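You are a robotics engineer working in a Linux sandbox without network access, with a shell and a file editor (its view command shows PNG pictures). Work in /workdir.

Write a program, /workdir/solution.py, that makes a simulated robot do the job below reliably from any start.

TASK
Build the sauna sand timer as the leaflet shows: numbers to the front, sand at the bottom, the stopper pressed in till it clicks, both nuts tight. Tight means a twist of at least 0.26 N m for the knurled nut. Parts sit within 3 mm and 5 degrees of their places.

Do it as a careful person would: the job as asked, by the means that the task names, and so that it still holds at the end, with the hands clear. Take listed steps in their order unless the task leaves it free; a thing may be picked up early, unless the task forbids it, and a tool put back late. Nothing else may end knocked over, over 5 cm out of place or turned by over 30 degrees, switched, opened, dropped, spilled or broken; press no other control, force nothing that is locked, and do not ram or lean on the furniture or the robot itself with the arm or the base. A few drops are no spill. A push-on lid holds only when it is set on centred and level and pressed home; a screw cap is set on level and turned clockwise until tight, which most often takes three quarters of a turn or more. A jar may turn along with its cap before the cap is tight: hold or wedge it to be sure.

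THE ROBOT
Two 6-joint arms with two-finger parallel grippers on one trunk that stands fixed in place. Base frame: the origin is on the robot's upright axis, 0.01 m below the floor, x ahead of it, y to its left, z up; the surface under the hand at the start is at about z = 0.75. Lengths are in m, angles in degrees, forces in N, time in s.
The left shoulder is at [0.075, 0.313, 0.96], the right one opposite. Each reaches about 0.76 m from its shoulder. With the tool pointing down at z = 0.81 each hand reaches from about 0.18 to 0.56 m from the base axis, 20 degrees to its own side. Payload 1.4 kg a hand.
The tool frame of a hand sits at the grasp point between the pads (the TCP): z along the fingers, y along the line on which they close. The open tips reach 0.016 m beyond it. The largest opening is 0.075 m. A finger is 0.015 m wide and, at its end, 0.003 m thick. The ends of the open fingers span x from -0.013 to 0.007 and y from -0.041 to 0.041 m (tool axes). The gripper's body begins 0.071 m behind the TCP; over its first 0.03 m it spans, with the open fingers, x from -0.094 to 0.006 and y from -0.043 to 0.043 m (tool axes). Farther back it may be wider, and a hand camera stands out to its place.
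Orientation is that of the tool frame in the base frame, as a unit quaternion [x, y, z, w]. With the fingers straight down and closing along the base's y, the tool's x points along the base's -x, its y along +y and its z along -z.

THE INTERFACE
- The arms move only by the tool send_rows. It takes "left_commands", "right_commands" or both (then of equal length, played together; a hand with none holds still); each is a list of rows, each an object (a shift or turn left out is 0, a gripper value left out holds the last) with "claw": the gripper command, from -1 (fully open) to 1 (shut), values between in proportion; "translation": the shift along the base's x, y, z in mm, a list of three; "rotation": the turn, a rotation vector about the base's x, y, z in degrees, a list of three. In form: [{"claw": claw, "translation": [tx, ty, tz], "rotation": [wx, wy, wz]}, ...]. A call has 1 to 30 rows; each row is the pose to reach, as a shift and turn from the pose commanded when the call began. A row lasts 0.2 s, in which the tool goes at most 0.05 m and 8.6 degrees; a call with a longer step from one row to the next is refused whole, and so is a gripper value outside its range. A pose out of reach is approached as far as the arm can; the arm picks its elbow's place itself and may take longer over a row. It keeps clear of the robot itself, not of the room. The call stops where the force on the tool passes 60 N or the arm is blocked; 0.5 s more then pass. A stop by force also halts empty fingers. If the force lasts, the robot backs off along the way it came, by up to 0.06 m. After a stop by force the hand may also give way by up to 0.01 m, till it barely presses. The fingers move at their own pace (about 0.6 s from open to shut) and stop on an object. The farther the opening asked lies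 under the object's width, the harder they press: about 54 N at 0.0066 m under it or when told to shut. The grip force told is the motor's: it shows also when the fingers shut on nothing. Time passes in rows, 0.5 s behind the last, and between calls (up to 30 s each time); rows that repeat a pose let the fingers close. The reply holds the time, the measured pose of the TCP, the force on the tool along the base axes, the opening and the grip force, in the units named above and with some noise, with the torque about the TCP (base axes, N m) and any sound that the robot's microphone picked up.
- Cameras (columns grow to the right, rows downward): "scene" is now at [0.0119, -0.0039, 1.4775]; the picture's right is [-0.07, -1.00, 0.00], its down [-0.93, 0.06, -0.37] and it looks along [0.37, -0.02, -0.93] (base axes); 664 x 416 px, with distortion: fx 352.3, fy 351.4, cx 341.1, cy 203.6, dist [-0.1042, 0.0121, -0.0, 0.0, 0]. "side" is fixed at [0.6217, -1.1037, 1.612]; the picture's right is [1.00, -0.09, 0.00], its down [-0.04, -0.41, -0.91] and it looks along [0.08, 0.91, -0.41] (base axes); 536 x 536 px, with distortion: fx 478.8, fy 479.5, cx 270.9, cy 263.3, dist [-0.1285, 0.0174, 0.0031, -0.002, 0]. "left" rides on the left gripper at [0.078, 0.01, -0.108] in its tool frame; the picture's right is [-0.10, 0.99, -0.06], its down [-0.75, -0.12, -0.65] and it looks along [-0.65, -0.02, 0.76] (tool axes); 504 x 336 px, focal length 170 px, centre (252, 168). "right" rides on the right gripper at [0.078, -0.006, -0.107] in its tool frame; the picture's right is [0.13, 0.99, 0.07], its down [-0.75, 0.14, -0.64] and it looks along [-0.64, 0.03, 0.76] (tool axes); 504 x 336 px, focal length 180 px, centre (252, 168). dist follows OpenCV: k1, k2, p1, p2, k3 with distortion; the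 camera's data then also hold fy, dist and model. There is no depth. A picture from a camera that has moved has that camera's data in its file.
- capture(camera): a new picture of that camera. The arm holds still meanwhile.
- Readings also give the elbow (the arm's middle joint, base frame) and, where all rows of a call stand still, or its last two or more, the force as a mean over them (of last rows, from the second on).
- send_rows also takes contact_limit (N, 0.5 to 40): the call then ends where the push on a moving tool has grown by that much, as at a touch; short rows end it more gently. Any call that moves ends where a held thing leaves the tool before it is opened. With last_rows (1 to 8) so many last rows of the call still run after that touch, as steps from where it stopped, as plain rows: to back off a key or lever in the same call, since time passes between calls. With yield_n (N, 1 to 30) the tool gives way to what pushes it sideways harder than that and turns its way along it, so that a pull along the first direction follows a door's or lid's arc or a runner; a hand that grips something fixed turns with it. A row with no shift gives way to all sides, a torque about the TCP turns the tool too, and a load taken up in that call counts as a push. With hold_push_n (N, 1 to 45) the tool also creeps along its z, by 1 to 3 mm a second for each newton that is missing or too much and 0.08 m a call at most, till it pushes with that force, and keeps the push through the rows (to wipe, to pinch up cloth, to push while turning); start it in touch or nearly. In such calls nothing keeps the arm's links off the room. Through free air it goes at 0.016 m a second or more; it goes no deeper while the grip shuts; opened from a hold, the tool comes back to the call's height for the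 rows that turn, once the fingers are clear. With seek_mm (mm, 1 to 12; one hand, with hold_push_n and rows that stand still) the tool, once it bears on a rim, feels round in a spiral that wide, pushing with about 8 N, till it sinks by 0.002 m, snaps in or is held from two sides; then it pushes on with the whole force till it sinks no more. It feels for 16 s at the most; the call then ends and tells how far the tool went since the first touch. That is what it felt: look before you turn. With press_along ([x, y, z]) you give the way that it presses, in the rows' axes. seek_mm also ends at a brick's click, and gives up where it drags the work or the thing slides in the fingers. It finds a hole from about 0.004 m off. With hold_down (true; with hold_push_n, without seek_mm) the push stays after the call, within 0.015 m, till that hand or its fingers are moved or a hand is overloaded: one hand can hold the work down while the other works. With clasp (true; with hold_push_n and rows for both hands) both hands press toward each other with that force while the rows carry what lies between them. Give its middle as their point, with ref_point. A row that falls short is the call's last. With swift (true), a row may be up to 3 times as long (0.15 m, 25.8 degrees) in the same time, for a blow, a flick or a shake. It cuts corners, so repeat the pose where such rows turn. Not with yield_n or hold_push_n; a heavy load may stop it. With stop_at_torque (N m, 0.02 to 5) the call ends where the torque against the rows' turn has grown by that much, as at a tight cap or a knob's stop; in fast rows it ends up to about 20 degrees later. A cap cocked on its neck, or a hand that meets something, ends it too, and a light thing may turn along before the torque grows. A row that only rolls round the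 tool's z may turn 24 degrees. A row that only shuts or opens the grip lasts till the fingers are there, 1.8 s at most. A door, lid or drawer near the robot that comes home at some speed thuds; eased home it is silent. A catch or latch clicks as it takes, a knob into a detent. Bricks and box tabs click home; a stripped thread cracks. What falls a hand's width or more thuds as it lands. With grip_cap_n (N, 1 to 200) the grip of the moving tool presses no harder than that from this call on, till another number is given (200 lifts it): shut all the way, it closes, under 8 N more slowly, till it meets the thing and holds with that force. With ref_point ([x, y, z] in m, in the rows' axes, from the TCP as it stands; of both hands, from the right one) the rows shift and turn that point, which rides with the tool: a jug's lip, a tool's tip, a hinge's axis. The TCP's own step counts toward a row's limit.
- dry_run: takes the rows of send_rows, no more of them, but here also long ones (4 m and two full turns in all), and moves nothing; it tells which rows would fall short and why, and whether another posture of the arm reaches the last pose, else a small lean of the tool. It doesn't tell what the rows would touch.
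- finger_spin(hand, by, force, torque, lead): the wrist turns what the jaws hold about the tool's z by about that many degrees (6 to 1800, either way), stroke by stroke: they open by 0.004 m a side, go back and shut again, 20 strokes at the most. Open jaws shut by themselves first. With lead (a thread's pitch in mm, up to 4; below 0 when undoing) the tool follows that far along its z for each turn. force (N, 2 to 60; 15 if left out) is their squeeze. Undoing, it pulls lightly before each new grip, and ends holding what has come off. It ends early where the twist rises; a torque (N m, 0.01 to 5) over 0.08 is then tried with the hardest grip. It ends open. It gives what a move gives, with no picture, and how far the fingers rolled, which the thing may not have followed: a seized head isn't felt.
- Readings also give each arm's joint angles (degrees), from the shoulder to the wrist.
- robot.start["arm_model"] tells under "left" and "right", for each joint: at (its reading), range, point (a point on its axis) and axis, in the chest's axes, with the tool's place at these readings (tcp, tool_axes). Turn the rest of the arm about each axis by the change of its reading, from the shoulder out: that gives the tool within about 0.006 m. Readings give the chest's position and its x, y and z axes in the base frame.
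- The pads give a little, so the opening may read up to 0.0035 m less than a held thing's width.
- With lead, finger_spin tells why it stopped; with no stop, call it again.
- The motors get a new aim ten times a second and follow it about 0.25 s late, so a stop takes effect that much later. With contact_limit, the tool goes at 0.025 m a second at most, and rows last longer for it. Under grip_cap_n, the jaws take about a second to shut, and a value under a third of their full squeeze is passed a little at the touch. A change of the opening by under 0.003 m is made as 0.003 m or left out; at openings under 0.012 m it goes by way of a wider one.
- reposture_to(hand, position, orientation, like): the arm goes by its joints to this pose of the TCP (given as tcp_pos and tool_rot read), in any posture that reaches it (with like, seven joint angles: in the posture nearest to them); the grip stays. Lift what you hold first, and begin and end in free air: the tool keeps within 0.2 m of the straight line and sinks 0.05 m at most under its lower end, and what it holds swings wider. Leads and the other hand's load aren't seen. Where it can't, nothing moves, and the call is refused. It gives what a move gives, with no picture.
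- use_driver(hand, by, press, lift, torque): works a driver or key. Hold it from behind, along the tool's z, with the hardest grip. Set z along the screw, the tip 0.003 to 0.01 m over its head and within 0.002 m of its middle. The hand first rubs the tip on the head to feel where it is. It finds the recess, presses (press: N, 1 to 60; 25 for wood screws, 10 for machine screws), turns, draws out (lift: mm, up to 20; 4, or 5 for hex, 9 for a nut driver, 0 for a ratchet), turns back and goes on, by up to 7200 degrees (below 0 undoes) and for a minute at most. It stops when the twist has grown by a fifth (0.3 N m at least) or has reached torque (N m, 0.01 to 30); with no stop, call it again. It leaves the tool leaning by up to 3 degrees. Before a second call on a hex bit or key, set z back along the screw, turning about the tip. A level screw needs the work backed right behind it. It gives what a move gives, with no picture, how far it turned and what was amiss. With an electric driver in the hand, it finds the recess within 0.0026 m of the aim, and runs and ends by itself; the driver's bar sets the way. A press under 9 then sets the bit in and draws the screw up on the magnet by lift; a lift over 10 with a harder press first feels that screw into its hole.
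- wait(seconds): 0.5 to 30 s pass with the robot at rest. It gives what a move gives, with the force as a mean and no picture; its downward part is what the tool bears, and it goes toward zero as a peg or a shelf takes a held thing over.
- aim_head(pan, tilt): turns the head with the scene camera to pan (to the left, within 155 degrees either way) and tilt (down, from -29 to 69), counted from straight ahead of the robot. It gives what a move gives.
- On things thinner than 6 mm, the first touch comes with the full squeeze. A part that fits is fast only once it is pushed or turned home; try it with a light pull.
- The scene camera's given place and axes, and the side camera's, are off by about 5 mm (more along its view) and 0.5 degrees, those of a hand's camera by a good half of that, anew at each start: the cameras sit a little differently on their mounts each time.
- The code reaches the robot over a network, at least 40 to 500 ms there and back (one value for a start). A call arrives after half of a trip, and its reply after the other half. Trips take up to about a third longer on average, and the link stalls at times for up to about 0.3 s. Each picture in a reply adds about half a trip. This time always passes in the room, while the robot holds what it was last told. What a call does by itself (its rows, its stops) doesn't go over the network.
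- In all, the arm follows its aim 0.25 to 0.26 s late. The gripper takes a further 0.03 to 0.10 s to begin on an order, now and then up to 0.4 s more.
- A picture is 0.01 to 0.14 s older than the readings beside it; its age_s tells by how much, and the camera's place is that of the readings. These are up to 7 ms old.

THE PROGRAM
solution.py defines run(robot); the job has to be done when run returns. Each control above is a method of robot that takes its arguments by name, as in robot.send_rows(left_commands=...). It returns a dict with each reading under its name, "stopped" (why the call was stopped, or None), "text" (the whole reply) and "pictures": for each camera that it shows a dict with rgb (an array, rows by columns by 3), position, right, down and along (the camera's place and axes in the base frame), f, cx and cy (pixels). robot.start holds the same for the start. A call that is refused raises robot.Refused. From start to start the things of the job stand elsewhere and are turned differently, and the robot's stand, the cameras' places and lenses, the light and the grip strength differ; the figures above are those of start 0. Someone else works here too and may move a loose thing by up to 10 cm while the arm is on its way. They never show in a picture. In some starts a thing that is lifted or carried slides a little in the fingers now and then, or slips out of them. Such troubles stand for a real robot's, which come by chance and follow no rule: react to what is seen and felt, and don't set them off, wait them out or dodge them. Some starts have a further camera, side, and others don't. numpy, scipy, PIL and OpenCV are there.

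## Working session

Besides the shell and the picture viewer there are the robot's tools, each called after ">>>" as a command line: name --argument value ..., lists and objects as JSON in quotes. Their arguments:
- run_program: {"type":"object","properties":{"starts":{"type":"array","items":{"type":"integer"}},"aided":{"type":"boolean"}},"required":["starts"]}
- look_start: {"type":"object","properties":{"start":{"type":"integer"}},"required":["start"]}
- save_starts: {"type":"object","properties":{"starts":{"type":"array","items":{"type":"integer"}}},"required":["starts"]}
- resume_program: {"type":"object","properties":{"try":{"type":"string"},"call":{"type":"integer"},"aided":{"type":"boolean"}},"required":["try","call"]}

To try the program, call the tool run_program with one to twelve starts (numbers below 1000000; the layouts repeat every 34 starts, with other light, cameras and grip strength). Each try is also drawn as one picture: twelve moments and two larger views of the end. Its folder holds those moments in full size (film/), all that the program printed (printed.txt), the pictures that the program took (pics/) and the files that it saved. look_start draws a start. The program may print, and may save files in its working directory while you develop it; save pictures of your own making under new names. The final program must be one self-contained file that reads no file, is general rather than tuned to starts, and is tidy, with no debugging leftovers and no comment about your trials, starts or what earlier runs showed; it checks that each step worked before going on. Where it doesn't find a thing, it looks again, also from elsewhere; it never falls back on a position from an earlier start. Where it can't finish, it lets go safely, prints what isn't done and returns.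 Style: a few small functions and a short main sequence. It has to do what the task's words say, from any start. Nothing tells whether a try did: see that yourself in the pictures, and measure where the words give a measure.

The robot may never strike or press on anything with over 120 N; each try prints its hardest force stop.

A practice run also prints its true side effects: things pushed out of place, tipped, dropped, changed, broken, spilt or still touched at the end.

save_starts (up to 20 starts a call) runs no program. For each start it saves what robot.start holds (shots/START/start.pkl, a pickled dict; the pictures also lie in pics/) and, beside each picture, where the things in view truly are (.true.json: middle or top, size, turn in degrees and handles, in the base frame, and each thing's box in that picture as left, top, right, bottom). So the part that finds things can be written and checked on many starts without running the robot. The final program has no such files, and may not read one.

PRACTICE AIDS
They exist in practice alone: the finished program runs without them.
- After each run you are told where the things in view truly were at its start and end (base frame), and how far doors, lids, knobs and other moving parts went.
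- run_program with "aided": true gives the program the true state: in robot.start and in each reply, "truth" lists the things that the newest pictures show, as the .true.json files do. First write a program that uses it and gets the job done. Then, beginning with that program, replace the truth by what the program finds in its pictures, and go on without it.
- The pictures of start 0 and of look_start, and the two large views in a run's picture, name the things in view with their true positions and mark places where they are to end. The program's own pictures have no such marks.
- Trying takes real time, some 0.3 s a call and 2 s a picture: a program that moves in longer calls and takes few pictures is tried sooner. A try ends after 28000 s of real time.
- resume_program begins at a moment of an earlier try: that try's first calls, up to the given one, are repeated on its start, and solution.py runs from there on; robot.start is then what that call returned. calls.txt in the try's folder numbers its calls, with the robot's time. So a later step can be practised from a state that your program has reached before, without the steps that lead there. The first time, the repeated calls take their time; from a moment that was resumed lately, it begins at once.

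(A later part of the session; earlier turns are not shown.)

```bash
cd /workdir; ls; wc -l src/*.py; ls dev; ls runs | tail -20
```

```text
dev
old
pics
runs
shots
solution.py
src
src_045
src_054
start0
summ.py
summ2.py
   101 src/00_head.py
    50 src/10_arm.py
   112 src/20_shape.py
    99 src/30_kit.py
    81 src/40_picture.py
   298 src/50_model.py
   191 src/55_find.py
   129 src/60_room.py
   186 src/65_rig.py
    56 src/70_survey.py
   273 src/75_plan.py
   333 src/80_steps.py
   119 src/85_finish.py
    78 src/87_scale.py
    60 src/90_run.py
  2166 total
a5.py
a5b.py
brief.sh
build.py
c.py
cal.py
cal2.py
cmp.py
d.py
dbg.py
e1.py
ed.py
err.py
f.py
fing.py
fing2.py
gaps.py
geom.py
hand.py
jerr.py
jerr2.py
jl.py
jq.py
kin.py
kp.py
lib.py
m1.py
m1c.py
m2.py
m3.py
m4.py
mont.py
near.py
par.json
path.py
pnp.py
q.py
q1.py
reach.py
rect.py
sfm.py
show.py
sights.py
slim.py
t1.py
t2.py
t3.py
t4.py
t5.py
t6.py
t7.py
t_bar.py
t_board.py
t_cb.py
t_cb2.py
t_cb3.py
t_cb4.py
t_conf.py
t_face.py
t_find.py
t_free.py
t_lie.py
t_loc.py
t_plan.py
t_prod.py
tr.py
u.py
wind.py
x1.py
x2.py
x3.py
x4.py
x5.py
x6.py
x7.py
x8.py
xlib.py
zoom.py
049_start40
050_start50
050_start53
051_start37
051_start38
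051_start39
051_start41
052_start39
053_start39
054_start39
055_start114
055_start37
055_start43
055_start56
055_start73
055_start74
a_1
a_28
b_1
b_28
```

```bash
cd /workdir; cat src/00_head.py src/10_arm.py src/20_shape.py
```

```text
"""Builds the sauna sand timer: scale, glass, spindles, crossbar, stopper, washers, nuts.

The arms' readings are some degrees off, so the program keeps a model of the kit and of
these errors, and fits it to the edges in every picture. Each part is looked at before it
is taken, in the hand above its place, and again after it is let go.
"""
import contextlib
import copy
import itertools
import re
from collections import namedtuple
from functools import cached_property
from operator import itemgetter

import cv2
import numpy as np
from scipy.spatial import ConvexHull, KDTree
from scipy.spatial.transform import Rotation

MM = 1e-3
DEG = np.pi / 180
UP = np.array([0.0, 0.0, 1.0])
HANDS = ("left", "right")
SIDE = {"left": 1, "right": -1}
OTHER = {"left": "right", "right": "left"}
score_of = itemgetter(0)


class Trouble(Exception):
    """A step did not work out."""


# ---------------------------------------------------------------- poses

def unit(v):
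    return v / np.maximum(np.linalg.norm(v, axis=-1, keepdims=True), 1e-12)


def pose(at=(0, 0, 0), axes=None):
    T = np.eye(4)
    T[:3, 3] = at
    if axes is not None:
        T[:3, :3] = axes
    return T


def turn(axis, angle):
    """The pose that turns about the x (0), y (1) or z (2) axis."""
    T = np.eye(4)
    i, j = (axis + 1) % 3, (axis + 2) % 3
    T[i, i] = T[j, j] = np.cos(angle)
    T[j, i] = np.sin(angle)
    T[i, j] = -T[j, i]
    return T


def inverse(T):
    return pose(-T[:3, :3].T @ T[:3, 3], T[:3, :3].T)


def carry(T, points):
    return np.asarray(points) @ T[:3, :3].T + T[:3, 3]


def lifted(T, height):
    return pose(UP * height) @ T


def from_step(step):
    return pose(step[:3], Rotation.from_rotvec(step[3:]).as_matrix())


def to_step(T):
    return np.append(T[:3, 3], Rotation.from_matrix(T[:3, :3]).as_rotvec())


def turn_between(A, B):
    """The rotation vector, in the outer frame, that takes A's axes to B's."""
    return Rotation.from_matrix(B[:3, :3] @ A[:3, :3].T).as_rotvec()


def between(A, B, share):
    axes = Rotation.from_rotvec(turn_between(A, B) * share).as_matrix() @ A[:3, :3]
    return pose(A[:3, 3] + share * (B[:3, 3] - A[:3, 3]), axes)


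def eased(count):
    """Shares of a way that begins and ends slowly."""
    return (1 - np.cos(np.linspace(0, np.pi, count + 1)[1:])) / 2


def swung(T, point, angle):
    """The pose turned clockwise about the upright through a point."""
    return pose(point) @ turn(2, -angle) @ pose(-point) @ T


def tool_pose(at, yaw, pitch):
    """A tool that points along the yaw and `pitch` below level, its fingers side by side."""
    return pose(at) @ turn(2, yaw) @ turn(1, np.pi / 2 + pitch)


# ---------------------------------------------------------------- the arms' geometry

JOINT_LOW = np.array([-148, -88, 2, -88, 2, -118]) * DEG
JOINT_HIGH = np.array([173, 118, 175, 88, 178, 118]) * DEG
SHOULDER_OUT, UPPER_ARM, FOREARM, ELBOW_RISE, WRIST = 0.02, 0.264, 0.245, 0.06, 0.074
WRIST_TO_TCP = np.array([0.044, 0.0, 0.1663])
FULL_OPENING = 0.075


def arm_root(hand):
    return np.array([0.06, 0.3 * SIDE[hand], 0.96])


def arm_frames(hand, q):
    """The tool's pose, and each joint's point and axis."""
    s = SIDE[hand]
    links = ((arm_root(hand), 2, -s, 0), ((SHOULDER_OUT, 0, 0), 1, 1, 0),
             ((0, 0, UPPER_ARM), 1, 1, np.pi / 2), ((FOREARM, 0, ELBOW_RISE), 1, 1, 0),
             ((WRIST, 0, 0), 2, s, np.pi / 2), ((0, 0, 0), 0, -s, 0))
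    T, points, axes = np.eye(4), [], []
    for angle, (offset, axis, sign, zero) in zip(q, links):
        T = T @ pose(offset) @ turn(axis, sign * (angle - zero))
        points.append(T[:3, 3])
        axes.append(sign * T[:3, axis])
    return T @ turn(1, np.pi / 2) @ pose(WRIST_TO_TCP), np.array(points), np.array(axes)


def corner_angle(a, b, opposite):
    return np.arccos(max(-1, min(1, (a * a + b * b - opposite * opposite) / (2 * a * b))))


def joint_angles(hand, T):
    """The joint angles for a tool pose, and how much of the arm's length is left over."""
    s, z = SIDE[hand], T[:3, 2]
    wrist = carry(T, -WRIST_TO_TCP) - arm_root(hand)
    swing = np.arctan2(wrist[1], wrist[0])
    ahead, beside = turn(2, swing)[:3, :2].T
    pitch = np.arctan2(-z[2], z @ ahead)
    lean = np.arcsin(np.clip(z @ beside, -1, 1))
    out = wrist @ ahead - SHOULDER_OUT - WRIST * np.cos(pitch)
    rise = wrist[2] + WRIST * np.sin(pitch)
    a, b, d = UPPER_ARM, np.hypot(FOREARM, ELBOW_RISE), np.hypot(out, rise)
    shoulder = np.arctan2(out, rise) - corner_angle(a, d, b)
    elbow = np.pi - corner_angle(a, b, d) + np.arctan2(ELBOW_RISE, FOREARM)
    y = (turn(2, swing) @ turn(1, pitch) @ turn(2, lean))[:3, :3].T @ T[:3, 1]
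    q = [-s * swing, shoulder, elbow, pitch - shoulder - elbow + np.pi / 2,
         np.pi / 2 + s * lean, -s * np.arctan2(y[2], y[1])]
    return np.array(q), a + b - d


# ---------------------------------------------------------------- shapes

class Shape:
    """A rigid thing as points on its edges and as convex solids. Sizes are given in mm."""

    def __init__(self, spacing=2.0):
        self.spacing = spacing
        self.points, self.runs, self.faces = np.zeros((0, 3)), np.zeros((0, 3)), np.zeros((0, 2, 3))
        self.sharp = np.zeros(0, bool)
        self.solids = []

    def edges(self, starts, ends, faces, sharp=True, spacing=None):
        starts, ends = np.asarray(starts, float), np.asarray(ends, float)
        lengths = np.linalg.norm(ends - starts, axis=1)
        counts = np.maximum(1, np.round(lengths / (spacing or self.spacing))).astype(int)
        edge = np.repeat(np.arange(len(starts)), counts)
        runs = (ends - starts)[edge] / counts[edge, None]
        steps = np.concatenate([np.arange(n) + 0.5 for n in counts])
        self.points = np.vstack([self.points, (starts[edge] + runs * steps[:, None]) * MM])
        self.runs = np.vstack([self.runs, runs * MM])
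        self.faces = np.vstack([self.faces, np.broadcast_to(faces, (len(starts), 2, 3))[edge]])
        self.sharp = np.append(self.sharp, np.full(len(edge), sharp))
        return self

    def solid(self, corners):
        hull = ConvexHull(np.asarray(corners) * MM)
        self.solids.append((hull.points[hull.vertices], np.unique(hull.equations.round(6), axis=0)))
        return self

    def hull(self, corners, sharp=True, spacing=None):
        hull = ConvexHull(corners)
        ends, faces = [], []
        for i, neighbours in enumerate(hull.neighbors):
            for corner, j in enumerate(neighbours):
                pair = hull.equations[[i, j], :3]
                if i < j and pair[0] @ pair[1] < 0.99999:
                    ends.append(hull.points[np.delete(hull.simplices[i], corner)])
                    faces.append(pair)
        ends = np.array(ends)
        return self.edges(ends[:, 0], ends[:, 1], faces, sharp, spacing).solid(corners)

    def box(self, length, width, low, high, at=(0, 0), spacing=None):
        return self.hull(np.vstack([oblong(length, width, z, at) for z in (low, high)]), True, spacing)

    def outline(self, corners, spacing=None):
        """The rim of a hole or patch on a face that looks up."""
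        return self.edges(corners, np.roll(corners, -1, 0), [UP, UP], True, spacing)

    def turned(self, profile, at=(0, 0), sides=32, opaque=True):
        """A body of revolution from (radius, height) pairs, foot first."""
        rings = [circle(r, z, at, sides) for r, z in profile]
        outward = unit(circle(1, 0, sides=sides) + np.roll(circle(1, 0, sides=sides), -1, 0))
        slopes = unit(np.diff([(0, profile[0][1]), *profile, (0, profile[-1][1])], axis=0))
        normals = [outward * dz - UP * dr for dr, dz in slopes]
        for i, ring in enumerate(rings):
            self.edges(ring, np.roll(ring, -1, 0), np.stack(normals[i:i + 2], 1),
                       slopes[i] @ slopes[i + 1] < 0.5)
        for low, high, normal in zip(rings, rings[1:], normals[1:]):
            if high[0, 2] > low[0, 2]:
                self.edges(low, high, np.stack([np.roll(normal, 1, 0), normal], 1), False)
                if opaque:
                    self.solid(np.vstack([low[::2], high[::2]]))
        return self

    def gaps(self, points):
        """How far the points lie outside the solids at least."""
        return np.min([beyond(planes, points) for _, planes in self.solids], 0)

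    @cached_property
    def corners(self):
        return np.vstack([corners for corners, _ in self.solids])

    @cached_property
    def bounds(self):
        """The planes of the box round the whole thing."""
        points = np.vstack([self.points, self.corners])
        return np.column_stack([np.vstack([np.eye(3), -np.eye(3)]), np.append(-points.max(0), points.min(0))])

    @cached_property
    def middle(self):
        return (self.points.min(0) + self.points.max(0)) / 2

    @cached_property
    def filling(self):
        """Points inside the solids."""
        step = 2.5 * self.spacing * MM
        lines = [np.linspace(low, high, int((high - low) / step) + 2)[1:-1]
                 for low, high in zip(self.corners.min(0), self.corners.max(0))]
        grid = np.stack(np.meshgrid(*lines), -1).reshape(-1, 3)
        return grid[self.gaps(grid) < -1.5 * MM]

    @cached_property
    def cloud(self):
        """Points that stand for the whole thing where room is checked."""
        points = np.vstack([self.corners, self.points, self.filling])
        return points[np.unique((points / (2 * self.spacing * MM)).round(), axis=0, return_index=True)[1]]


def beyond(planes, points):
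    return (planes[:, :3] @ points.T + planes[:, 3:]).max(0)


def circle(radius, z, at=(0, 0), sides=32):
    a = np.arange(sides) * 2 * np.pi / sides
    return np.column_stack([at[0] + radius * np.cos(a), at[1] + radius * np.sin(a), np.full(sides, z)])


def oblong(length, width, z, at=(0, 0)):
    return np.array([(at[0] + i * length / 2, at[1] + j * width / 2, z)
                     for i, j in ((-1, -1), (1, -1), (1, 1), (-1, 1))])
```

```bash
cd /workdir; cat src/30_kit.py src/40_picture.py
```

```text
# ---------------------------------------------------------------- the kit and the hands
# Sizes in mm for a kit of size 1. Each thing's frame sits in the middle of its foot;
# on the board and the base, x runs to the robot's right and y away from it.

RODS = ((-56, -3), (56, -3))
SEAT, SLOT = (0, -3), (0, 20.2)
BASE_TOP, ROD_TOP = 20, 146.4
JIG, GLASS_HOLDER, SCALE_HOLDER = (0, 33.5), (-190, 90.5), (-300, 90.5)
SPINDLE_PEGS, WASHER_PEGS, RAILS = ((-290, -50), (-190, -50)), ((240, 0), (310, 0)), ((210, 97), (280, 97))


def mirrored(half):
    """A whole profile from its lower half."""
    return half + [(r, 2 * half[-1][1] - z) for r, z in half[-2::-1]]


def board_shape():
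    board = Shape(3).outline(oblong(711.4, 311.4, 0))
    for side in (1, -1):
        board.box(12, 46, 0, 8.7, (side * 81.7, JIG[1]))
        for row in (1, -1):
            board.box(40, 12, 0, 8.7, (side * 55, JIG[1] + row * 37.7))
    for spindle_peg, washer_peg, rail in zip(SPINDLE_PEGS, WASHER_PEGS, RAILS):
        board.turned([(3.6, 0), (3.6, 30)], spindle_peg, 16).turned([(7, 0), (7, 8)], washer_peg, 16)
        board.box(10, 60, 0, 8, rail)
    return board.box(50, 50, 0, 15.9, GLASS_HOLDER).box(70, 30, 0, 15.8, SCALE_HOLDER)


def base_shape():
    base = Shape(1.5).box(150, 62, 0, BASE_TOP)
    for rod in RODS:
        base.turned([(3.95, BASE_TOP), (3.95, ROD_TOP - 2.6), (3.1, ROD_TOP)], rod, 24)
    return base.outline(circle(13.55, BASE_TOP, SEAT)).outline(oblong(50.9, 6, BASE_TOP, SLOT))


def crossbar_shape():
    crossbar = Shape(1.5).box(150, 44, 0, 14).outline(circle(13.9, 14)).outline(circle(19.2, 14))
    crossbar.solids.clear()
    for side in (1, -1):
        crossbar.outline(circle(4.6, 14, (side * 56, 0)))
        for length, width, at in ((62, 44, (side * 44, 0)), (28, 8, (0, side * 18))):
            crossbar.solid(np.vstack([oblong(length, width, z, at) for z in (0, 14)]))
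    return crossbar


def finger_shape(side):
    finger, mirror = Shape(), np.array([1, side, 1])
    for line in ([(7.3, 0, 14), (7.3, 1.7, 12.6), (7.1, 6.3, -12.2), (7.9, 12.5, -29.2), (7.8, 20.6, -48.2)],
                 [(10.3, 20, -54.2), (12.6, 18.8, -60.2)],
                 [(-4.6, 0, 15.8), (-18.6, 0, -0.2), (-31.6, 0, -21.2), (-39.9, 0, -34.2)]):
        finger.edges(line[:-1] * mirror, line[1:] * mirror, [(1, 0, 0), (1, 0, 0)])
    # The tip, the shank and the heel, each by its corners' x, thickness and z.
    for piece in ([(7.3, 2.7, 15.6), (-4.6, 2.7, 15.8), (-18.6, 0, 0), (7.3, 6.5, -13), (-27, 6.5, -13)],
                  [(7.3, 6, -11), (-25, 6, -11), (8, 21, -50), (11, 20, -71), (-75, 24, -71)],
                  [(-45, 14, -38), (-98, 22, -62), (-98, 22, -74), (-45, 24, -74)]):
        finger.solid(np.vstack([piece * mirror, piece * np.array([1, 0, 1])]))
    return finger


def palm_shape():
    palm = Shape(4).box(102, 96, -101, -71, (-44, 0))
    return palm.hull(np.vstack([circle(34, z, (-44, 0), 8) for z in (-100, -200)]))


def camera_shape():
    return Shape(3).box(32, 46, -135, -100, (88, 0)).box(100, 30, -145, -115, (40, 0))


def leaflet_shape():
    """The room in which the leaflet may stand behind the board."""
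    return Shape(8).hull([(x, y, z) for x in (-300, 300) for y, z in ((195, 0), (265, 255), (300, 255), (300, 0))])


SPINDLE = Shape(1.5).turned(mirrored([(10.5, 0), (10.5, 11.8), (8.15, 16.2), (10.44, 21), (8.66, 27.3),
                                      (10.41, 40), (10.5, 50)])).outline(circle(4.4, 100))
WASHER = Shape(1.2).turned([(12, 0), (12, 4.3)]).outline(circle(4.4, 4.3))
NUT = Shape(1.2).turned([(13, 0), (13, 13), (11.4, 15.4), (5.5, 18)])
KIT = {
    "mat": Shape(3).outline(oblong(711.4, 311.4, 0)),
    "board": board_shape(),
    "base": base_shape(),
    "scale": Shape(1.5).box(50, 5, 0, 106),
    "glass": Shape(1.5).turned([(12.3, 1.5), (12.3, 36.3)])
                       .turned(mirrored([(13, 0), (13, 40.2), (6.7, 52), (2.9, 58)]), opaque=False),
    "spindle 1": SPINDLE, "spindle 2": SPINDLE,
    "crossbar": crossbar_shape(),
    "stopper": Shape(1.5).turned([(12.6, 0), (13.3, 7), (17, 7), (17, 19.8), (13.8, 23)]),
    "washer 1": WASHER, "washer 2": WASHER,
    "nut 1": NUT, "nut 2": NUT,
}
PINCH, FINGERTIP = pose((0, 0, 0.008)), pose((0.007, 0, 0.014))
FINGER = {side: finger_shape(side) for side in (1, -1)}
FINGERS = {f"{hand} finger {side}": (hand, side) for hand in HANDS for side in (1, -1)}
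FINGER_CLOUD = np.vstack([finger.cloud for finger in FINGER.values()])
PALM, CAMERA, LEAFLET = palm_shape(), camera_shape(), leaflet_shape()
CHEST = Shape(8).box(40, 800, 860, 960, (140, 0))
SHAPES = {**KIT, **{name: FINGER[side] for name, (_, side) in FINGERS.items()}, "left": PALM, "right": PALM}


# ---------------------------------------------------------------- pictures

def sample(image, uv):
    """The image's values at any array of pixel positions."""
    flat = uv.reshape(-1, 2).astype(np.float32)
    grid = np.resize(flat, (len(flat) // 1024 + 1, 1024, 2))
    values = cv2.remap(image, grid, None, cv2.INTER_LINEAR, borderMode=cv2.BORDER_REPLICATE)
    return values.reshape(-1, *image.shape[2:])[:len(flat)].reshape(uv.shape[:-1] + image.shape[2:])


class Picture:
    """One picture with its lens, and its edges."""

    def __init__(self, camera, shot):
        self.camera = camera
        self.rgb = shot["rgb"].astype(np.float32)
        self.size = np.array(self.rgb.shape[1::-1])
        axes = Rotation.from_matrix(np.column_stack([shot["right"], shot["down"], shot["along"]]))
        self.told_pose = pose(shot["position"], axes.as_matrix())
        self.over_board = None
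        self.focal = np.array([shot["f"], shot.get("fy", shot["f"])])
        self.centre = np.array([shot["cx"], shot["cy"]]) - 0.5
        self.distortion = shot.get("dist")
        self.smooth = cv2.GaussianBlur(self.rgb, (0, 0), 0.6)
        self.grains = {0: self.edge_directions()}
        red, green, blue = np.log(self.smooth + 8).transpose(2, 0, 1)
        self.tint = np.dstack([red - green, blue - green, green])

    def edge_directions(self):
        """Per pixel, the doubled angle of the edge as a vector that is 1 long at a clear edge."""
        light = cv2.GaussianBlur(self.rgb.mean(2), (0, 0), 2)[..., None] + 40
        gx, gy = (cv2.Scharr(self.smooth, -1, *d) / 32 / light for d in ((1, 0), (0, 1)))
        xx, yy, xy = (gx * gx).sum(2), (gy * gy).sum(2), (gx * gy).sum(2)
        grain = np.dstack([xx - yy, 2 * xy]) / (xx + yy + 0.05 ** 2)[..., None]
        grain[[0, -1]] = grain[:, [0, -1]] = 0
        return grain

    def project(self, points):
        """Pixels of points that are given in the camera's frame."""
        flat = points[..., :2] / np.maximum(points[..., 2:], 1e-3)
        if self.distortion is not None:
            k1, k2, p1, p2, k3 = self.distortion
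            x, y = flat[..., :1], flat[..., 1:]
            r = x * x + y * y
            flat = (flat * (1 + k1 * r + k2 * r ** 2 + k3 * r ** 3 + 2 * p1 * y + 2 * p2 * x)
                    + r * [p2, p1])
        return flat * self.focal + self.centre

    def shows(self, uv, margin=3):
        return ((uv > margin) & (uv < self.size - 1 - margin)).all(-1)

    def match(self, uv, normals, blur=0):
        """How well the picture's edges at these pixels run across the normals, from -1 to 1."""
        if blur not in self.grains:
            self.grains[blur] = cv2.GaussianBlur(self.grains[0], (0, 0), blur)
        found = sample(self.grains[blur], uv)
        x, y = normals[..., 0], normals[..., 1]
        return found[..., 0] * (x * x - y * y) + found[..., 1] * 2 * x * y

    def mat_edge(self, uv, normals, blur):
        """How much cooler the colour is on the mat's side of these pixels than on the table's."""
        warmth = cv2.GaussianBlur(self.tint[..., 0].clip(-0.15, 0.25), (0, 0), blur)
        return 3 * (sample(warmth, uv - normals * blur) - sample(warmth, uv + normals * blur))

    def edges_across(self, uv, normals, reach, count=4):
        """The clearest edges along each normal: their offsets in pixels, and their strengths."""
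        steps = np.arange(-reach - 1, reach + 1.1, 0.5)
        lines = uv[:, None] + steps[:, None] * normals[:, None]
        along = (normals[:, ::-1] * [1, -1])[:, None]
        colours = sum(sample(self.smooth, lines + shift * along) for shift in (-0.8, 0, 0.8)) / 3
        slope = np.linalg.norm(colours[:, 2:] - colours[:, :-2], axis=2)
        before, peak, after = slope[:, :-2], slope[:, 1:-1], slope[:, 2:]
        offsets = steps[2:-2] + 0.25 * (after - before) / np.maximum(2 * peak - before - after, 1e-6)
        contrast = peak / (colours[:, 2:-2].mean(2) + 40)
        strengths = (np.clip(self.match(lines[:, 2:-2], normals[:, None]), 0, 1) ** 2
                     * contrast / (contrast + 0.1) * ((peak > before) & (peak >= after)))
        best = np.argsort(-strengths, axis=1)[:, :count]
        return (np.clip(np.take_along_axis(offsets, best, 1), -2 * reach, 2 * reach),
                np.take_along_axis(strengths, best, 1))
```

```bash
cd /workdir; cat src/50_model.py src/55_find.py
```

```text
# ---------------------------------------------------------------- the model of the scene

JOINT_ZERO_DOUBT = np.array([0.4, 0.3, 0.4, 1.6, 1.6, 2.5]) * DEG
JOINT_PLAY = np.array([0.15, 0.1, 0.12, 0.18, 0.18, 0.18]) * DEG
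BACKLASH = np.array([0.15, 0, 0, 0, 0.05, 0.05]) * DEG
PLAY_MEMORY = 1.5 * DEG
EDGE_NOISE = 0.6

Outline = namedtuple("Outline", "picture name points uv normals outward")


def doubt(across, up, tilt, yaw):
    """The standard deviations of a pose, from mm and degrees."""
    return np.array([across * MM, across * MM, up * MM, tilt * DEG, tilt * DEG, yaw * DEG])


def adjoint(T):
    """Takes a small shift and turn in a frame's own axes to the same motion in the outer frame."""
    A = np.zeros((6, 6))
    A[:3, :3] = A[3:, 3:] = T[:3, :3]
    A[:3, 3:] = np.cross(T[:3, 3], T[:3, :3].T).T
    return A


def blocked(eye, points, planes):
    """Which of the lines of sight from the eye to the points pass through a convex solid."""
    start = planes[:, :3] @ eye + planes[:, 3] + 0.5 * MM
    change = (points - eye) @ planes[:, :3].T
    crossing = -start / np.where(np.abs(change) < 1e-12, 1e-12, change)
    enter = np.where(change < 0, crossing, 0).max(1)
    leave = np.where(change < 0, 1, crossing).min(1)
    return np.maximum(enter, 0) < np.minimum(leave, 1)


def crowded(outline):
    """Which points lie on inner edges that run too close beside others to be told from them."""
    offsets, normals = outline.uv - outline.uv[:, None], outline.normals
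    across, along = (np.einsum("ijk,ik->ij", offsets, way) for way in (normals, normals[:, ::-1] * [1, -1]))
    across = np.where(outline.outward[:, None], across * outline.outward[:, None], np.abs(across))
    return ((np.abs(normals @ normals.T) > 0.85) & (np.abs(along) < 1.5) & (across > 0.3) & (across < 3)).any(1)


def without(outline, dropped):
    return Outline(*outline[:2], *(part[~dropped] for part in outline[2:]))


class Model:
    """Where all things are, and how far the readings are off, with their joint covariance.

    Every thing has a pose in the frame of its parent: the board, the base, or a hand.
    """

    def __init__(self):
        self.slots, self.values, self.parents = {}, {}, {}
        self.spread = np.zeros((0, 0))
        self.joints, self.backlash, self.opening, self.mat_tint = {}, {}, {}, {}
        self.mishaps = {hand: [] for hand in HANDS}
        self.put("size", np.array([0.96]), [0.04])
        self.put("scene", np.eye(4), doubt(5, 5, 0.5, 0.5) * [1, 1, 1.5, 1, 1, 1])
        for hand in HANDS:
            self.put(hand + " root", pose(arm_root(hand)) @ turn(1, -0.9 * DEG), doubt(6, 3, 0.5, 0.2))
            self.put(hand + " zeros", np.zeros(6), JOINT_ZERO_DOUBT)
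            self.put(hand, np.eye(4), doubt(1, 1, 0.3, 0.3), hand + " wrist")
            self.put(hand + " play", np.zeros(6), JOINT_PLAY)

    @property
    def size(self):
        return self.values["size"][0]

    def put(self, name, value, doubts, parent=None):
        """Sets an estimate afresh."""
        if name not in self.slots:
            self.slots[name] = slice(len(self.spread), len(self.spread) + len(doubts))
            self.spread = np.pad(self.spread, (0, len(doubts)))
        slot = self.slots[name]
        self.spread[slot] = self.spread[:, slot] = 0
        self.values[name], self.parents[name] = value, parent
        self.loosen(name, doubts)

    def loosen(self, name, doubts):
        slot = self.slots[name]
        self.spread[slot, slot] += np.diag(np.square(doubts))

    def unsettle(self, name, doubts):
        """Allows for a part having shifted along its parent's axes; if it is held, about the fingers' ends."""
        T = self.values[name]
        change = adjoint(inverse(T) @ (PINCH if self.parents[name] in HANDS else pose(T[:3, 3]))) * doubts
        self.spread[self.slots[name], self.slots[name]] += change @ change.T

    def turn_round(self, name, axis):
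        """Swaps a thing's two ends or faces, by half a turn about an axis through its middle."""
        middle = KIT[name].middle * self.size
        half, change = pose(middle) @ turn(axis, np.pi) @ pose(-middle), np.eye(len(self.spread))
        change[self.slots[name], self.slots[name]] = adjoint(half)
        self.values[name], self.spread = self.values[name] @ half, change @ self.spread @ change.T

    def read(self, hand, told, opening):
        """Takes in a hand's readings. The farther its joints went, the less is known of their play."""
        joints = joint_angles(hand, told)[0]
        moved = joints - self.joints.get(hand, joints)
        self.backlash[hand] = (self.backlash.get(hand, 0) - moved).clip(-BACKLASH, BACKLASH)
        kept = np.exp(-np.abs(moved) / PLAY_MEMORY)
        slot = self.slots[hand + " play"]
        self.values[hand + " play"] = self.values[hand + " play"] * kept
        self.spread[slot] *= kept[:, None]
        self.spread[:, slot] *= kept
        self.loosen(hand + " play", JOINT_PLAY * np.sqrt(1 - kept ** 2))
        self.joints[hand], self.opening[hand] = joints, opening

    def joint_errors(self, hand):
        return self.values[hand + " zeros"] + self.values[hand + " play"] + self.backlash[hand]

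    def root_error(self, hand):
        return self.values[hand + " root"] @ pose(-arm_root(hand))

    def joints_for(self, hand, T):
        """The joint readings at which the hand truly has this pose, and the arm's length left over."""
        joints, spare = joint_angles(hand, inverse(self.root_error(hand)) @ T @ inverse(self.values[hand]))
        return joints - self.joint_errors(hand), spare

    def hand_at(self, hand, joints):
        """The hand's true pose at these joint readings."""
        T = arm_frames(hand, joints + self.joint_errors(hand))[0]
        return self.root_error(hand) @ T @ self.values[hand]

    def frame(self, name):
        """A thing's pose in the robot's frame, and how each estimate would move it."""
        motion = np.zeros((6, len(self.spread)))
        if name is None:
            return np.eye(4), motion
        if name.endswith(" wrist"):
            hand = name.split()[0]
            root, motion = self.root_error(hand), self.frame(hand + " root")[1]
            T, points, axes = arm_frames(hand, self.joints[hand] + self.joint_errors(hand))
            screws = adjoint(root) @ np.vstack([np.cross(points, axes).T, axes.T])
            motion[:, self.slots[hand + " zeros"]] = motion[:, self.slots[hand + " play"]] = screws
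            return root @ T, motion
        if name == "mat":
            return self.frame("board")
        if name in FINGERS:
            hand, side = FINGERS[name]
            T, motion = self.frame(hand)
            return T @ pose((0, side * self.opening[hand] / 2, 0)), motion
        T, motion = self.frame(self.parents[name])
        T = T @ self.values[name]
        motion[:, self.slots[name]] = adjoint(T)
        return T, motion

    def where(self, name, seen_from=None):
        return inverse(self.frame(seen_from)[0]) @ self.frame(name)[0]

    def hang(self, name, parent):
        """Lets a thing ride with another parent from where it is now."""
        (T, motion), (frame, frame_motion) = self.frame(name), self.frame(parent)
        change = np.eye(len(self.spread))
        change[self.slots[name]] = adjoint(inverse(T)) @ (motion - frame_motion)
        self.spread = change @ self.spread @ change.T
        self.values[name], self.parents[name] = inverse(frame) @ T, parent

    def camera_frame(self, picture):
        if picture.over_board is not None:
            T, motion = self.frame("board")
            return T @ picture.over_board, motion
        if picture.camera in HANDS:
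            return self.frame(picture.camera + " lens")
        T = picture.told_pose @ self.values["scene"]
        motion = np.zeros((6, len(self.spread)))
        motion[:, self.slots["scene"]] = adjoint(T)
        return T, motion

    def scale_of(self, name):
        return self.size if name in KIT else 1.0

    def things(self):
        return [name for name in SHAPES if name in self.values or name in FINGERS]

    def hidden(self, eye, points, ignore=()):
        """Which points cannot be seen from the eye."""
        hidden = np.zeros(len(points), bool)
        for name in set(self.things()) - set(ignore):
            T, scale = inverse(self.where(name)), self.scale_of(name)
            local_eye, local = carry(T, eye) / scale, carry(T, points) / scale
            near = np.flatnonzero(blocked(local_eye, local, SHAPES[name].bounds))
            for _, planes in SHAPES[name].solids if len(near) else ():
                hidden[near] |= blocked(local_eye, local[near], planes)
        return hidden

    def outline(self, picture, name, T, most=400):
        """The edges that a thing shows when it stands at T in the camera's frame."""
        shape, scale = SHAPES[name], self.scale_of(name)
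        points = shape.points * scale
        facing = np.einsum("nij,nj->ni", shape.faces, inverse(T)[:3, 3] - points) > 0
        rim = facing[:, 0] != facing[:, 1]
        index = np.flatnonzero(rim | shape.sharp & facing[:, 0])
        seen = carry(T, points[index])
        uv = picture.project(seen)
        runs = (picture.project(carry(T, points[index] + shape.runs[index] * scale / 100)) - uv) * 100
        lengths = np.linalg.norm(runs, axis=1) * (picture.shows(uv) & (seen[:, 2] > 0.02))
        spacing = max(2.0, lengths.sum() / most)
        chosen = np.diff(np.cumsum(lengths) // spacing, prepend=0) > 0
        index, uv, normals = index[chosen], uv[chosen], unit(runs[chosen])[:, ::-1] * [1, -1]
        past = picture.project(carry(T, points[index] + shape.faces[index].sum(1) * 0.1 * MM)) - uv
        outward = np.sign((past * normals).sum(1)) * rim[index]
        return Outline(picture, name, shape.points[index], uv, normals, outward)

    def outlines(self, pictures, names):
        """The visible edges of these things as they are thought to stand."""
        poses, visible = [self.where(name) for name in names], []
        for picture in pictures:
            camera = self.camera_frame(picture)[0]
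            found = [self.outline(picture, name, inverse(camera) @ T) for name, T in zip(names, poses)]
            points = [carry(T, o.points * self.scale_of(o.name)) for o, T in zip(found, poses)]
            hidden = self.hidden(camera[:3, 3], np.vstack(points))
            hidden = np.split(hidden, np.cumsum([len(p) for p in points])[:-1])
            visible += [without(o, h) for o, h in zip(found, hidden) if (~h).sum() > 5]
        return visible

    def pixels(self, outline, directions):
        """Where an outline's points show now, and how each estimate moves them along the directions."""
        picture = outline.picture
        (camera, camera_motion), (T, motion) = self.camera_frame(picture), self.frame(outline.name)
        points = carry(T, outline.points * self.scale_of(outline.name))
        seen = carry(inverse(camera), points)
        uv = picture.project(seen)
        slopes = np.column_stack([((picture.project(seen + axis * 1e-6) - uv) * directions).sum(1) * 1e6
                                  for axis in camera[:3, :3]])
        rows = np.hstack([slopes, np.cross(points, slopes)]) @ (motion - camera_motion)
        if outline.name in KIT:
            rows[:, self.slots["size"]] = (slopes @ T[:3, :3] * outline.points).sum(1, keepdims=True)
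        return uv, rows

    def shift(self, values, step):
        """Sets the estimates to these values, changed by the step."""
        self.values = {name: value + step[self.slots[name]] if value.ndim == 1
                       else value @ from_step(step[self.slots[name]]) for name, value in values.items()}

    def evidence(self, outline, edges, blur):
        """The normal equations that pull an outline onto the picture's edges near it."""
        offsets, strengths = edges
        uv, rows = self.pixels(outline, outline.normals)
        misses = offsets - ((uv - outline.uv) * outline.normals).sum(1, keepdims=True)
        pulls = strengths * np.exp(-0.5 * (misses / blur) ** 2)
        miss = (pulls * misses).sum(1) / (pulls.sum(1) + 1e-9)
        weights = pulls.sum(1) / (pulls.sum(1) + 0.15) / max(blur / 2, EDGE_NOISE) ** 2
        # Blur and light shift and swell a whole outline a little, which says nothing of its place.
        loose = np.column_stack([outline.normals * 0.15, outline.outward * 0.3])
        both = np.column_stack([rows, miss])
        cross = (loose.T * weights) @ both
        sums = (both.T * weights) @ both - cross.T @ np.linalg.solve(
            np.eye(3) + (loose.T * weights) @ loose, cross)
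        return sums[:-1, :-1], sums[:-1, -1]

    def fit(self, pictures, names, blurs=(2.0, 1.4, 1.0, 0.8, 0.7), step=None):
        """Brings the estimates in line with the edges that these things show in the pictures."""
        before, count = dict(self.values), len(self.spread)
        step = np.zeros(count) if step is None else step
        self.shift(before, step)
        outlines = [without(o, crowded(o)) for o in self.outlines(pictures, names)]
        if not outlines:
            return
        edges = [o.picture.edges_across(o.uv, o.normals, 2.5 * blurs[0] + 1) for o in outlines]
        for blur in np.repeat(blurs, 2):
            parts = [self.evidence(o, e, blur) for o, e in zip(outlines, edges)]
            stiffness, pull = sum(p[0] for p in parts), sum(p[1] for p in parts)
            spread = np.linalg.solve(np.eye(count) + self.spread @ stiffness, self.spread)
            step = spread @ (pull + stiffness @ step)
            self.shift(before, step)
        self.spread = (spread + spread.T) / 2

    def search(self, pictures, names, judge=Picture.match, blurs=(2.5, 1.5, 1.0, 0.7)):
        """Tries many likely changes of the estimates, and gives the one that suits the pictures best."""
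        outlines = self.outlines(pictures, names)
        if not outlines:
            return np.zeros(len(self.spread))
        every = sum(len(o.uv) for o in outlines) // 250 + 1
        uv, normals, slopes, sources = (np.concatenate(parts)[::every] for parts in zip(*(
            (o.uv, o.normals, np.stack([self.pixels(o, way[None])[1] for way in np.eye(2)], 1),
             np.full(len(o.uv), pictures.index(o.picture))) for o in outlines)))
        sizes, ways = np.linalg.eigh(self.spread)
        root = ways * np.sqrt(sizes.clip(0))
        shifts, gains, mixes = np.linalg.svd(slopes.reshape(-1, len(root)) @ root, full_matrices=False)
        best, dice = np.zeros((1, 6)), np.random.default_rng(0)
        for scatter, blur, count in zip((1, 0.4, 0.15, 0.06), blurs, (2000, 600, 400, 300)):
            tries = best[dice.integers(len(best), size=count)] + dice.normal(size=(count, 6)) * scatter
            tries = np.vstack([best, tries])
            moved = uv + (tries @ (shifts * gains)[:, :6].T).reshape(len(tries), -1, 2)
            scores = sum(judge(pictures[i], moved[:, sources == i], normals[sources == i], blur).sum(1)
                         for i in set(sources)) / len(uv)
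            best = tries[np.argsort(0.002 * (tries ** 2).sum(1) - scores)[:15]]
        return root @ mixes[:6].T @ best[0]

    def copy(self):
        return copy.deepcopy(self)

    def adopt(self, other):
        vars(self).update(vars(other))


# ---------------------------------------------------------------- finding things in pictures

# Red over green, blue over green and brightness, as logarithms and against the mat: mean and spread.
COLOURS = {
    "scale": ((0.28, -0.3, 0.1), (0.16, 0.33, 0.6)),
    "glass": ((0.62, -0.3, -0.2), (0.18, 0.3, 0.5)),
    "spindle": ((0.35, -0.5, 0.1), (0.12, 0.3, 0.5)),
    "crossbar": ((0.45, -0.27, -0.3), (0.15, 0.2, 0.5)),
    "stopper": ((0.13, 0.02, -0.95), (0.1, 0.12, 0.45)),
    "washer": ((0.11, 0.0, 0.5), (0.07, 0.1, 0.45)),
    "nut": ((0.3, -0.85, 0.0), (0.12, 0.3, 0.5)),
}
# How well the outline of a part matches at the least where it really is.
CLEAR = {"scale": 0.4, "glass": 0.22, "spindle": 0.4, "crossbar": 0.45, "stopper": 0.5, "washer": 0.45,
         "nut": 0.45, "base": 0.45}


def kind(name):
    return name.split()[0]


def grid(half_x, half_y, step):
    x, y = (np.arange(-(half // step), half // step + 1) * step for half in (half_x, half_y))
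    return np.stack(np.meshgrid(x, y, [0.0]), -1).reshape(-1, 3)


def shown(model, picture, name, points):
    """The pixels of those points, given in a thing's frame, that the picture shows."""
    camera, points = model.camera_frame(picture)[0], carry(model.where(name), points)
    seen = carry(inverse(camera), points)
    uv = picture.project(seen)
    return uv[picture.shows(uv) & (seen[:, 2] > 0) & ~model.hidden(camera[:3, 3], points)]


def edge_lengths(model, pictures, name):
    """How much of a thing's outline the pictures bear out, and how much of it should show."""
    found = expected = 0
    for o in model.outlines(pictures, [name]):
        shares = 1 / np.exp(-0.5 * ((o.uv[:, None] - o.uv) ** 2).sum(2) / 1.5 ** 2).sum(1)
        found, expected = found + shares @ o.picture.match(o.uv, o.normals), expected + shares.sum()
    return found, expected


def sighting(model, pictures, name):
    """How well a thing's edges show where it is thought to be; NaN if it is out of sight."""
    found, expected = edge_lengths(model, pictures, name)
    return found / expected if expected > 4 else np.nan


def is_seen(model, pictures, name):
    return sighting(model, pictures, name) > CLEAR[kind(name)]


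def is_gone(model, pictures, name):
    return sighting(model, pictures, name) < min(0.6 * CLEAR[kind(name)], 0.24)


def find_mat(model, picture):
    """A camera's first fit, which may start far off: by the mat's colour, then by its edges."""
    rough, step = model.copy(), 0
    for blurs in ((14, 8, 4, 2), (6, 4, 2, 1.5), (4, 3, 2, 1.5)):
        step = step + rough.search([picture], ["mat"], Picture.mat_edge, blurs)
        rough.shift(model.values, step)
        rough.spread = rough.spread / 5
    names = [name for name in KIT if name in model.values]
    model.fit([picture], names, step=step + rough.search([picture], names))


def align(model, picture, unsure=()):
    """Fits the model to all that the picture shows, but for things that are no longer there."""
    names = [name for name in KIT if name in model.values and name not in unsure]
    names += [name for name, (hand, _) in FINGERS.items() if hand == picture.camera]
    step, trial = model.search([picture], names), model.copy()
    trial.shift(model.values, step)
    there = [o.name for o in trial.outlines([picture], names) if picture.match(o.uv, o.normals, 1.0).mean() > 0.15]
    if there:
        model.fit([picture], there, step=step)
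    mat = shown(model, picture, "board", grid(0.32, 0.135, 0.015))
    if len(mat) > 50:
        model.mat_tint[picture.camera] = np.median(sample(picture.tint, mat), 0)


def refit(model, pictures, name, doubts):
    """A copy of the model with a thing that may have shifted by so much fitted anew."""
    trial = model.copy()
    trial.unsettle(name, doubts)
    trial.fit(pictures, [name], step=trial.search(pictures, [name]))
    return trial


def likeness(model, picture, name):
    """Per pixel, from 0 to 1, how like the part's colour it is, where no other thing accounts for that."""
    mean, spread = np.array(COLOURS[kind(name)], np.float32)
    like = np.exp(-0.5 * (((picture.tint - model.mat_tint[picture.camera] - mean) / spread) ** 2).sum(2))
    unexplained, camera = np.ones_like(like), inverse(model.camera_frame(picture)[0])
    for other in set(KIT) & set(model.values) - {name, "board"}:
        T = camera @ model.where(other)
        for corners, _ in KIT[other].solids:
            seen = carry(T, corners * model.size)
            if seen[:, 2].min() > 0.03:
                cv2.fillConvexPoly(unexplained, cv2.convexHull(picture.project(seen).round().astype(np.int32)), 0.3)
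    return like * unexplained


def resting_doubt(name):
    """How far a part that rests on the board may be from a first guess."""
    ups_and_tilts = {"scale": (1, 2), "glass": (1, 0.5), "crossbar": (2, 3), "washer": (0.5, 0.5)}
    return doubt(3, *ups_and_tilts.get(kind(name), (0.1, 0.1)), 5)


def on_its_side(name):
    return pose((0, -KIT[name].middle[2], KIT[name].points[:, 1].max())) @ turn(0, -np.pi / 2)


def resting_poses(name):
    """The ways in which a part can rest on the mat: upright, and lying."""
    yaws = [turn(2, yaw * DEG) for yaw in range(-88, 272, 8)]
    count = {"washer": 0, "crossbar": 0, "spindle": 23, "scale": 23}.get(kind(name))
    return yaws[:23] if name in ("scale", "crossbar") else [np.eye(4)], [T @ on_its_side(name) for T in yaws[:count]]


def suitability(model, picture, like, name, T, shifts=np.zeros((1, 3)), blur=0.7):
    """How well a part's colour, and its outline, suit the picture at a pose on the board with each of these shifts."""
    board = inverse(model.camera_frame(picture)[0]) @ model.where("board")
    T, moves, filling = board @ T, (shifts @ board[:3, :3].T)[:, None], KIT[name].filling
    filling = filling[np.random.default_rng(0).permutation(len(filling))[:20]]
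    uv = picture.project(carry(T, filling * model.size) + moves)
    colours, edges = (sample(like, uv) * picture.shows(uv)).mean(1), np.zeros(len(shifts))
    kept = np.flatnonzero(colours > 0.2)
    outline = model.outline(picture, name, T, most=60) if len(kept) else None
    if outline and len(outline.uv) > 8:
        uv = picture.project(carry(T, outline.points * model.size) + moves[kept])
        edges[kept] = (picture.match(uv, outline.normals, blur) * picture.shows(uv)).mean(1)
    return colours / 2, edges


def candidates(model, picture, like, name, rests, near, within):
    """The poses on the board near a point that suit the part's colour and outline, the best first."""
    board = inverse(model.camera_frame(picture)[0]) @ model.where("board")
    tiles, shifts, found = grid(within + 0.016, within + 0.016, 0.032), grid(0.0165, 0.0165, 0.002), []
    for tile in tiles[np.linalg.norm(tiles, axis=1) < within + 0.022] + near:
        for rest in rests:
            uv = picture.project(carry(board, tile + shifts[::3] + carry(rest, KIT[name].filling.mean(0))))
            if (sample(like, uv) * picture.shows(uv) > 0.3).sum() > 3:
                scores = sum(suitability(model, picture, like, name, pose(tile) @ rest, shifts))
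                found.append((scores.max(), pose(tile + shifts[scores.argmax()]) @ rest))
    return [T for _, T in sorted(found, key=score_of, reverse=True)]


def is_free(model, name):
    """Whether the part stands clear of all the other things."""
    points = carry(model.where(name), KIT[name].cloud * model.size)
    return all(np.mean(KIT[other].gaps(carry(inverse(model.where(other)), points) / model.size) < 0) < 0.25
               for other in set(KIT) & set(model.values) - {name})


def locate(model, pictures, name, near, within):
    """Looks for a part within some distance of a point of the board, and says if it was found.

    Several views can also tell that it has fallen over, or that something props it up.
    """
    views, anyhow = [(picture, likeness(model, picture, name)) for picture in pictures], len(pictures) > 1
    resting, propped, trials = [], [], []

    def suits(T):
        return np.mean([suitability(model, *view, name, T, blur=1.5) for view in views], (0, 2))

    def best_of(poses, count):
        return sorted(poses, key=lambda T: -suits(T).sum())[:count]

    for (picture, like), rests in itertools.product(views, resting_poses(name)[:1 + anyhow]):
        eye = (inverse(model.where("board")) @ model.camera_frame(picture)[0])[:3, 3]
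        for T in candidates(model, picture, like, name, rests, near, within)[:6]:
            ray = eye - carry(T, KIT[name].middle)
            resting.append(T)
            propped += best_of([pose(ray / ray[2] * height * MM) @ T for height in range(0, 21 * anyhow, 4)], 1)
    propped = best_of(propped, 6) + [model.values[name]] if anyhow else []
    for poses, doubts, liking in ((best_of(resting, 6), resting_doubt(name), 0.06), (propped, doubt(3, 3, 6, 6), 0)):
        for T in poses:
            trial = model.copy()
            trial.put(name, T, np.zeros(6), "board")
            trial.unsettle(name, doubts)
            trial.fit(pictures, [name], (1.4, 1.0, 0.7), trial.search(pictures, [name]) if anyhow else None)
            say('  trial' if anyhow else None, name, liking, sighting(trial, pictures, name), suits(trial.values[name]), is_free(trial, name), carry(trial.values[name], KIT[name].middle) / MM, trial.values[name][:3, 2])
            if is_seen(trial, pictures, name) and is_free(trial, name):
                trials.append((sighting(trial, pictures, name) + suits(trial.values[name])[0] + liking, trial))
    if trials:
        model.adopt(max(trials, key=score_of)[1])
    return bool(trials)
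```

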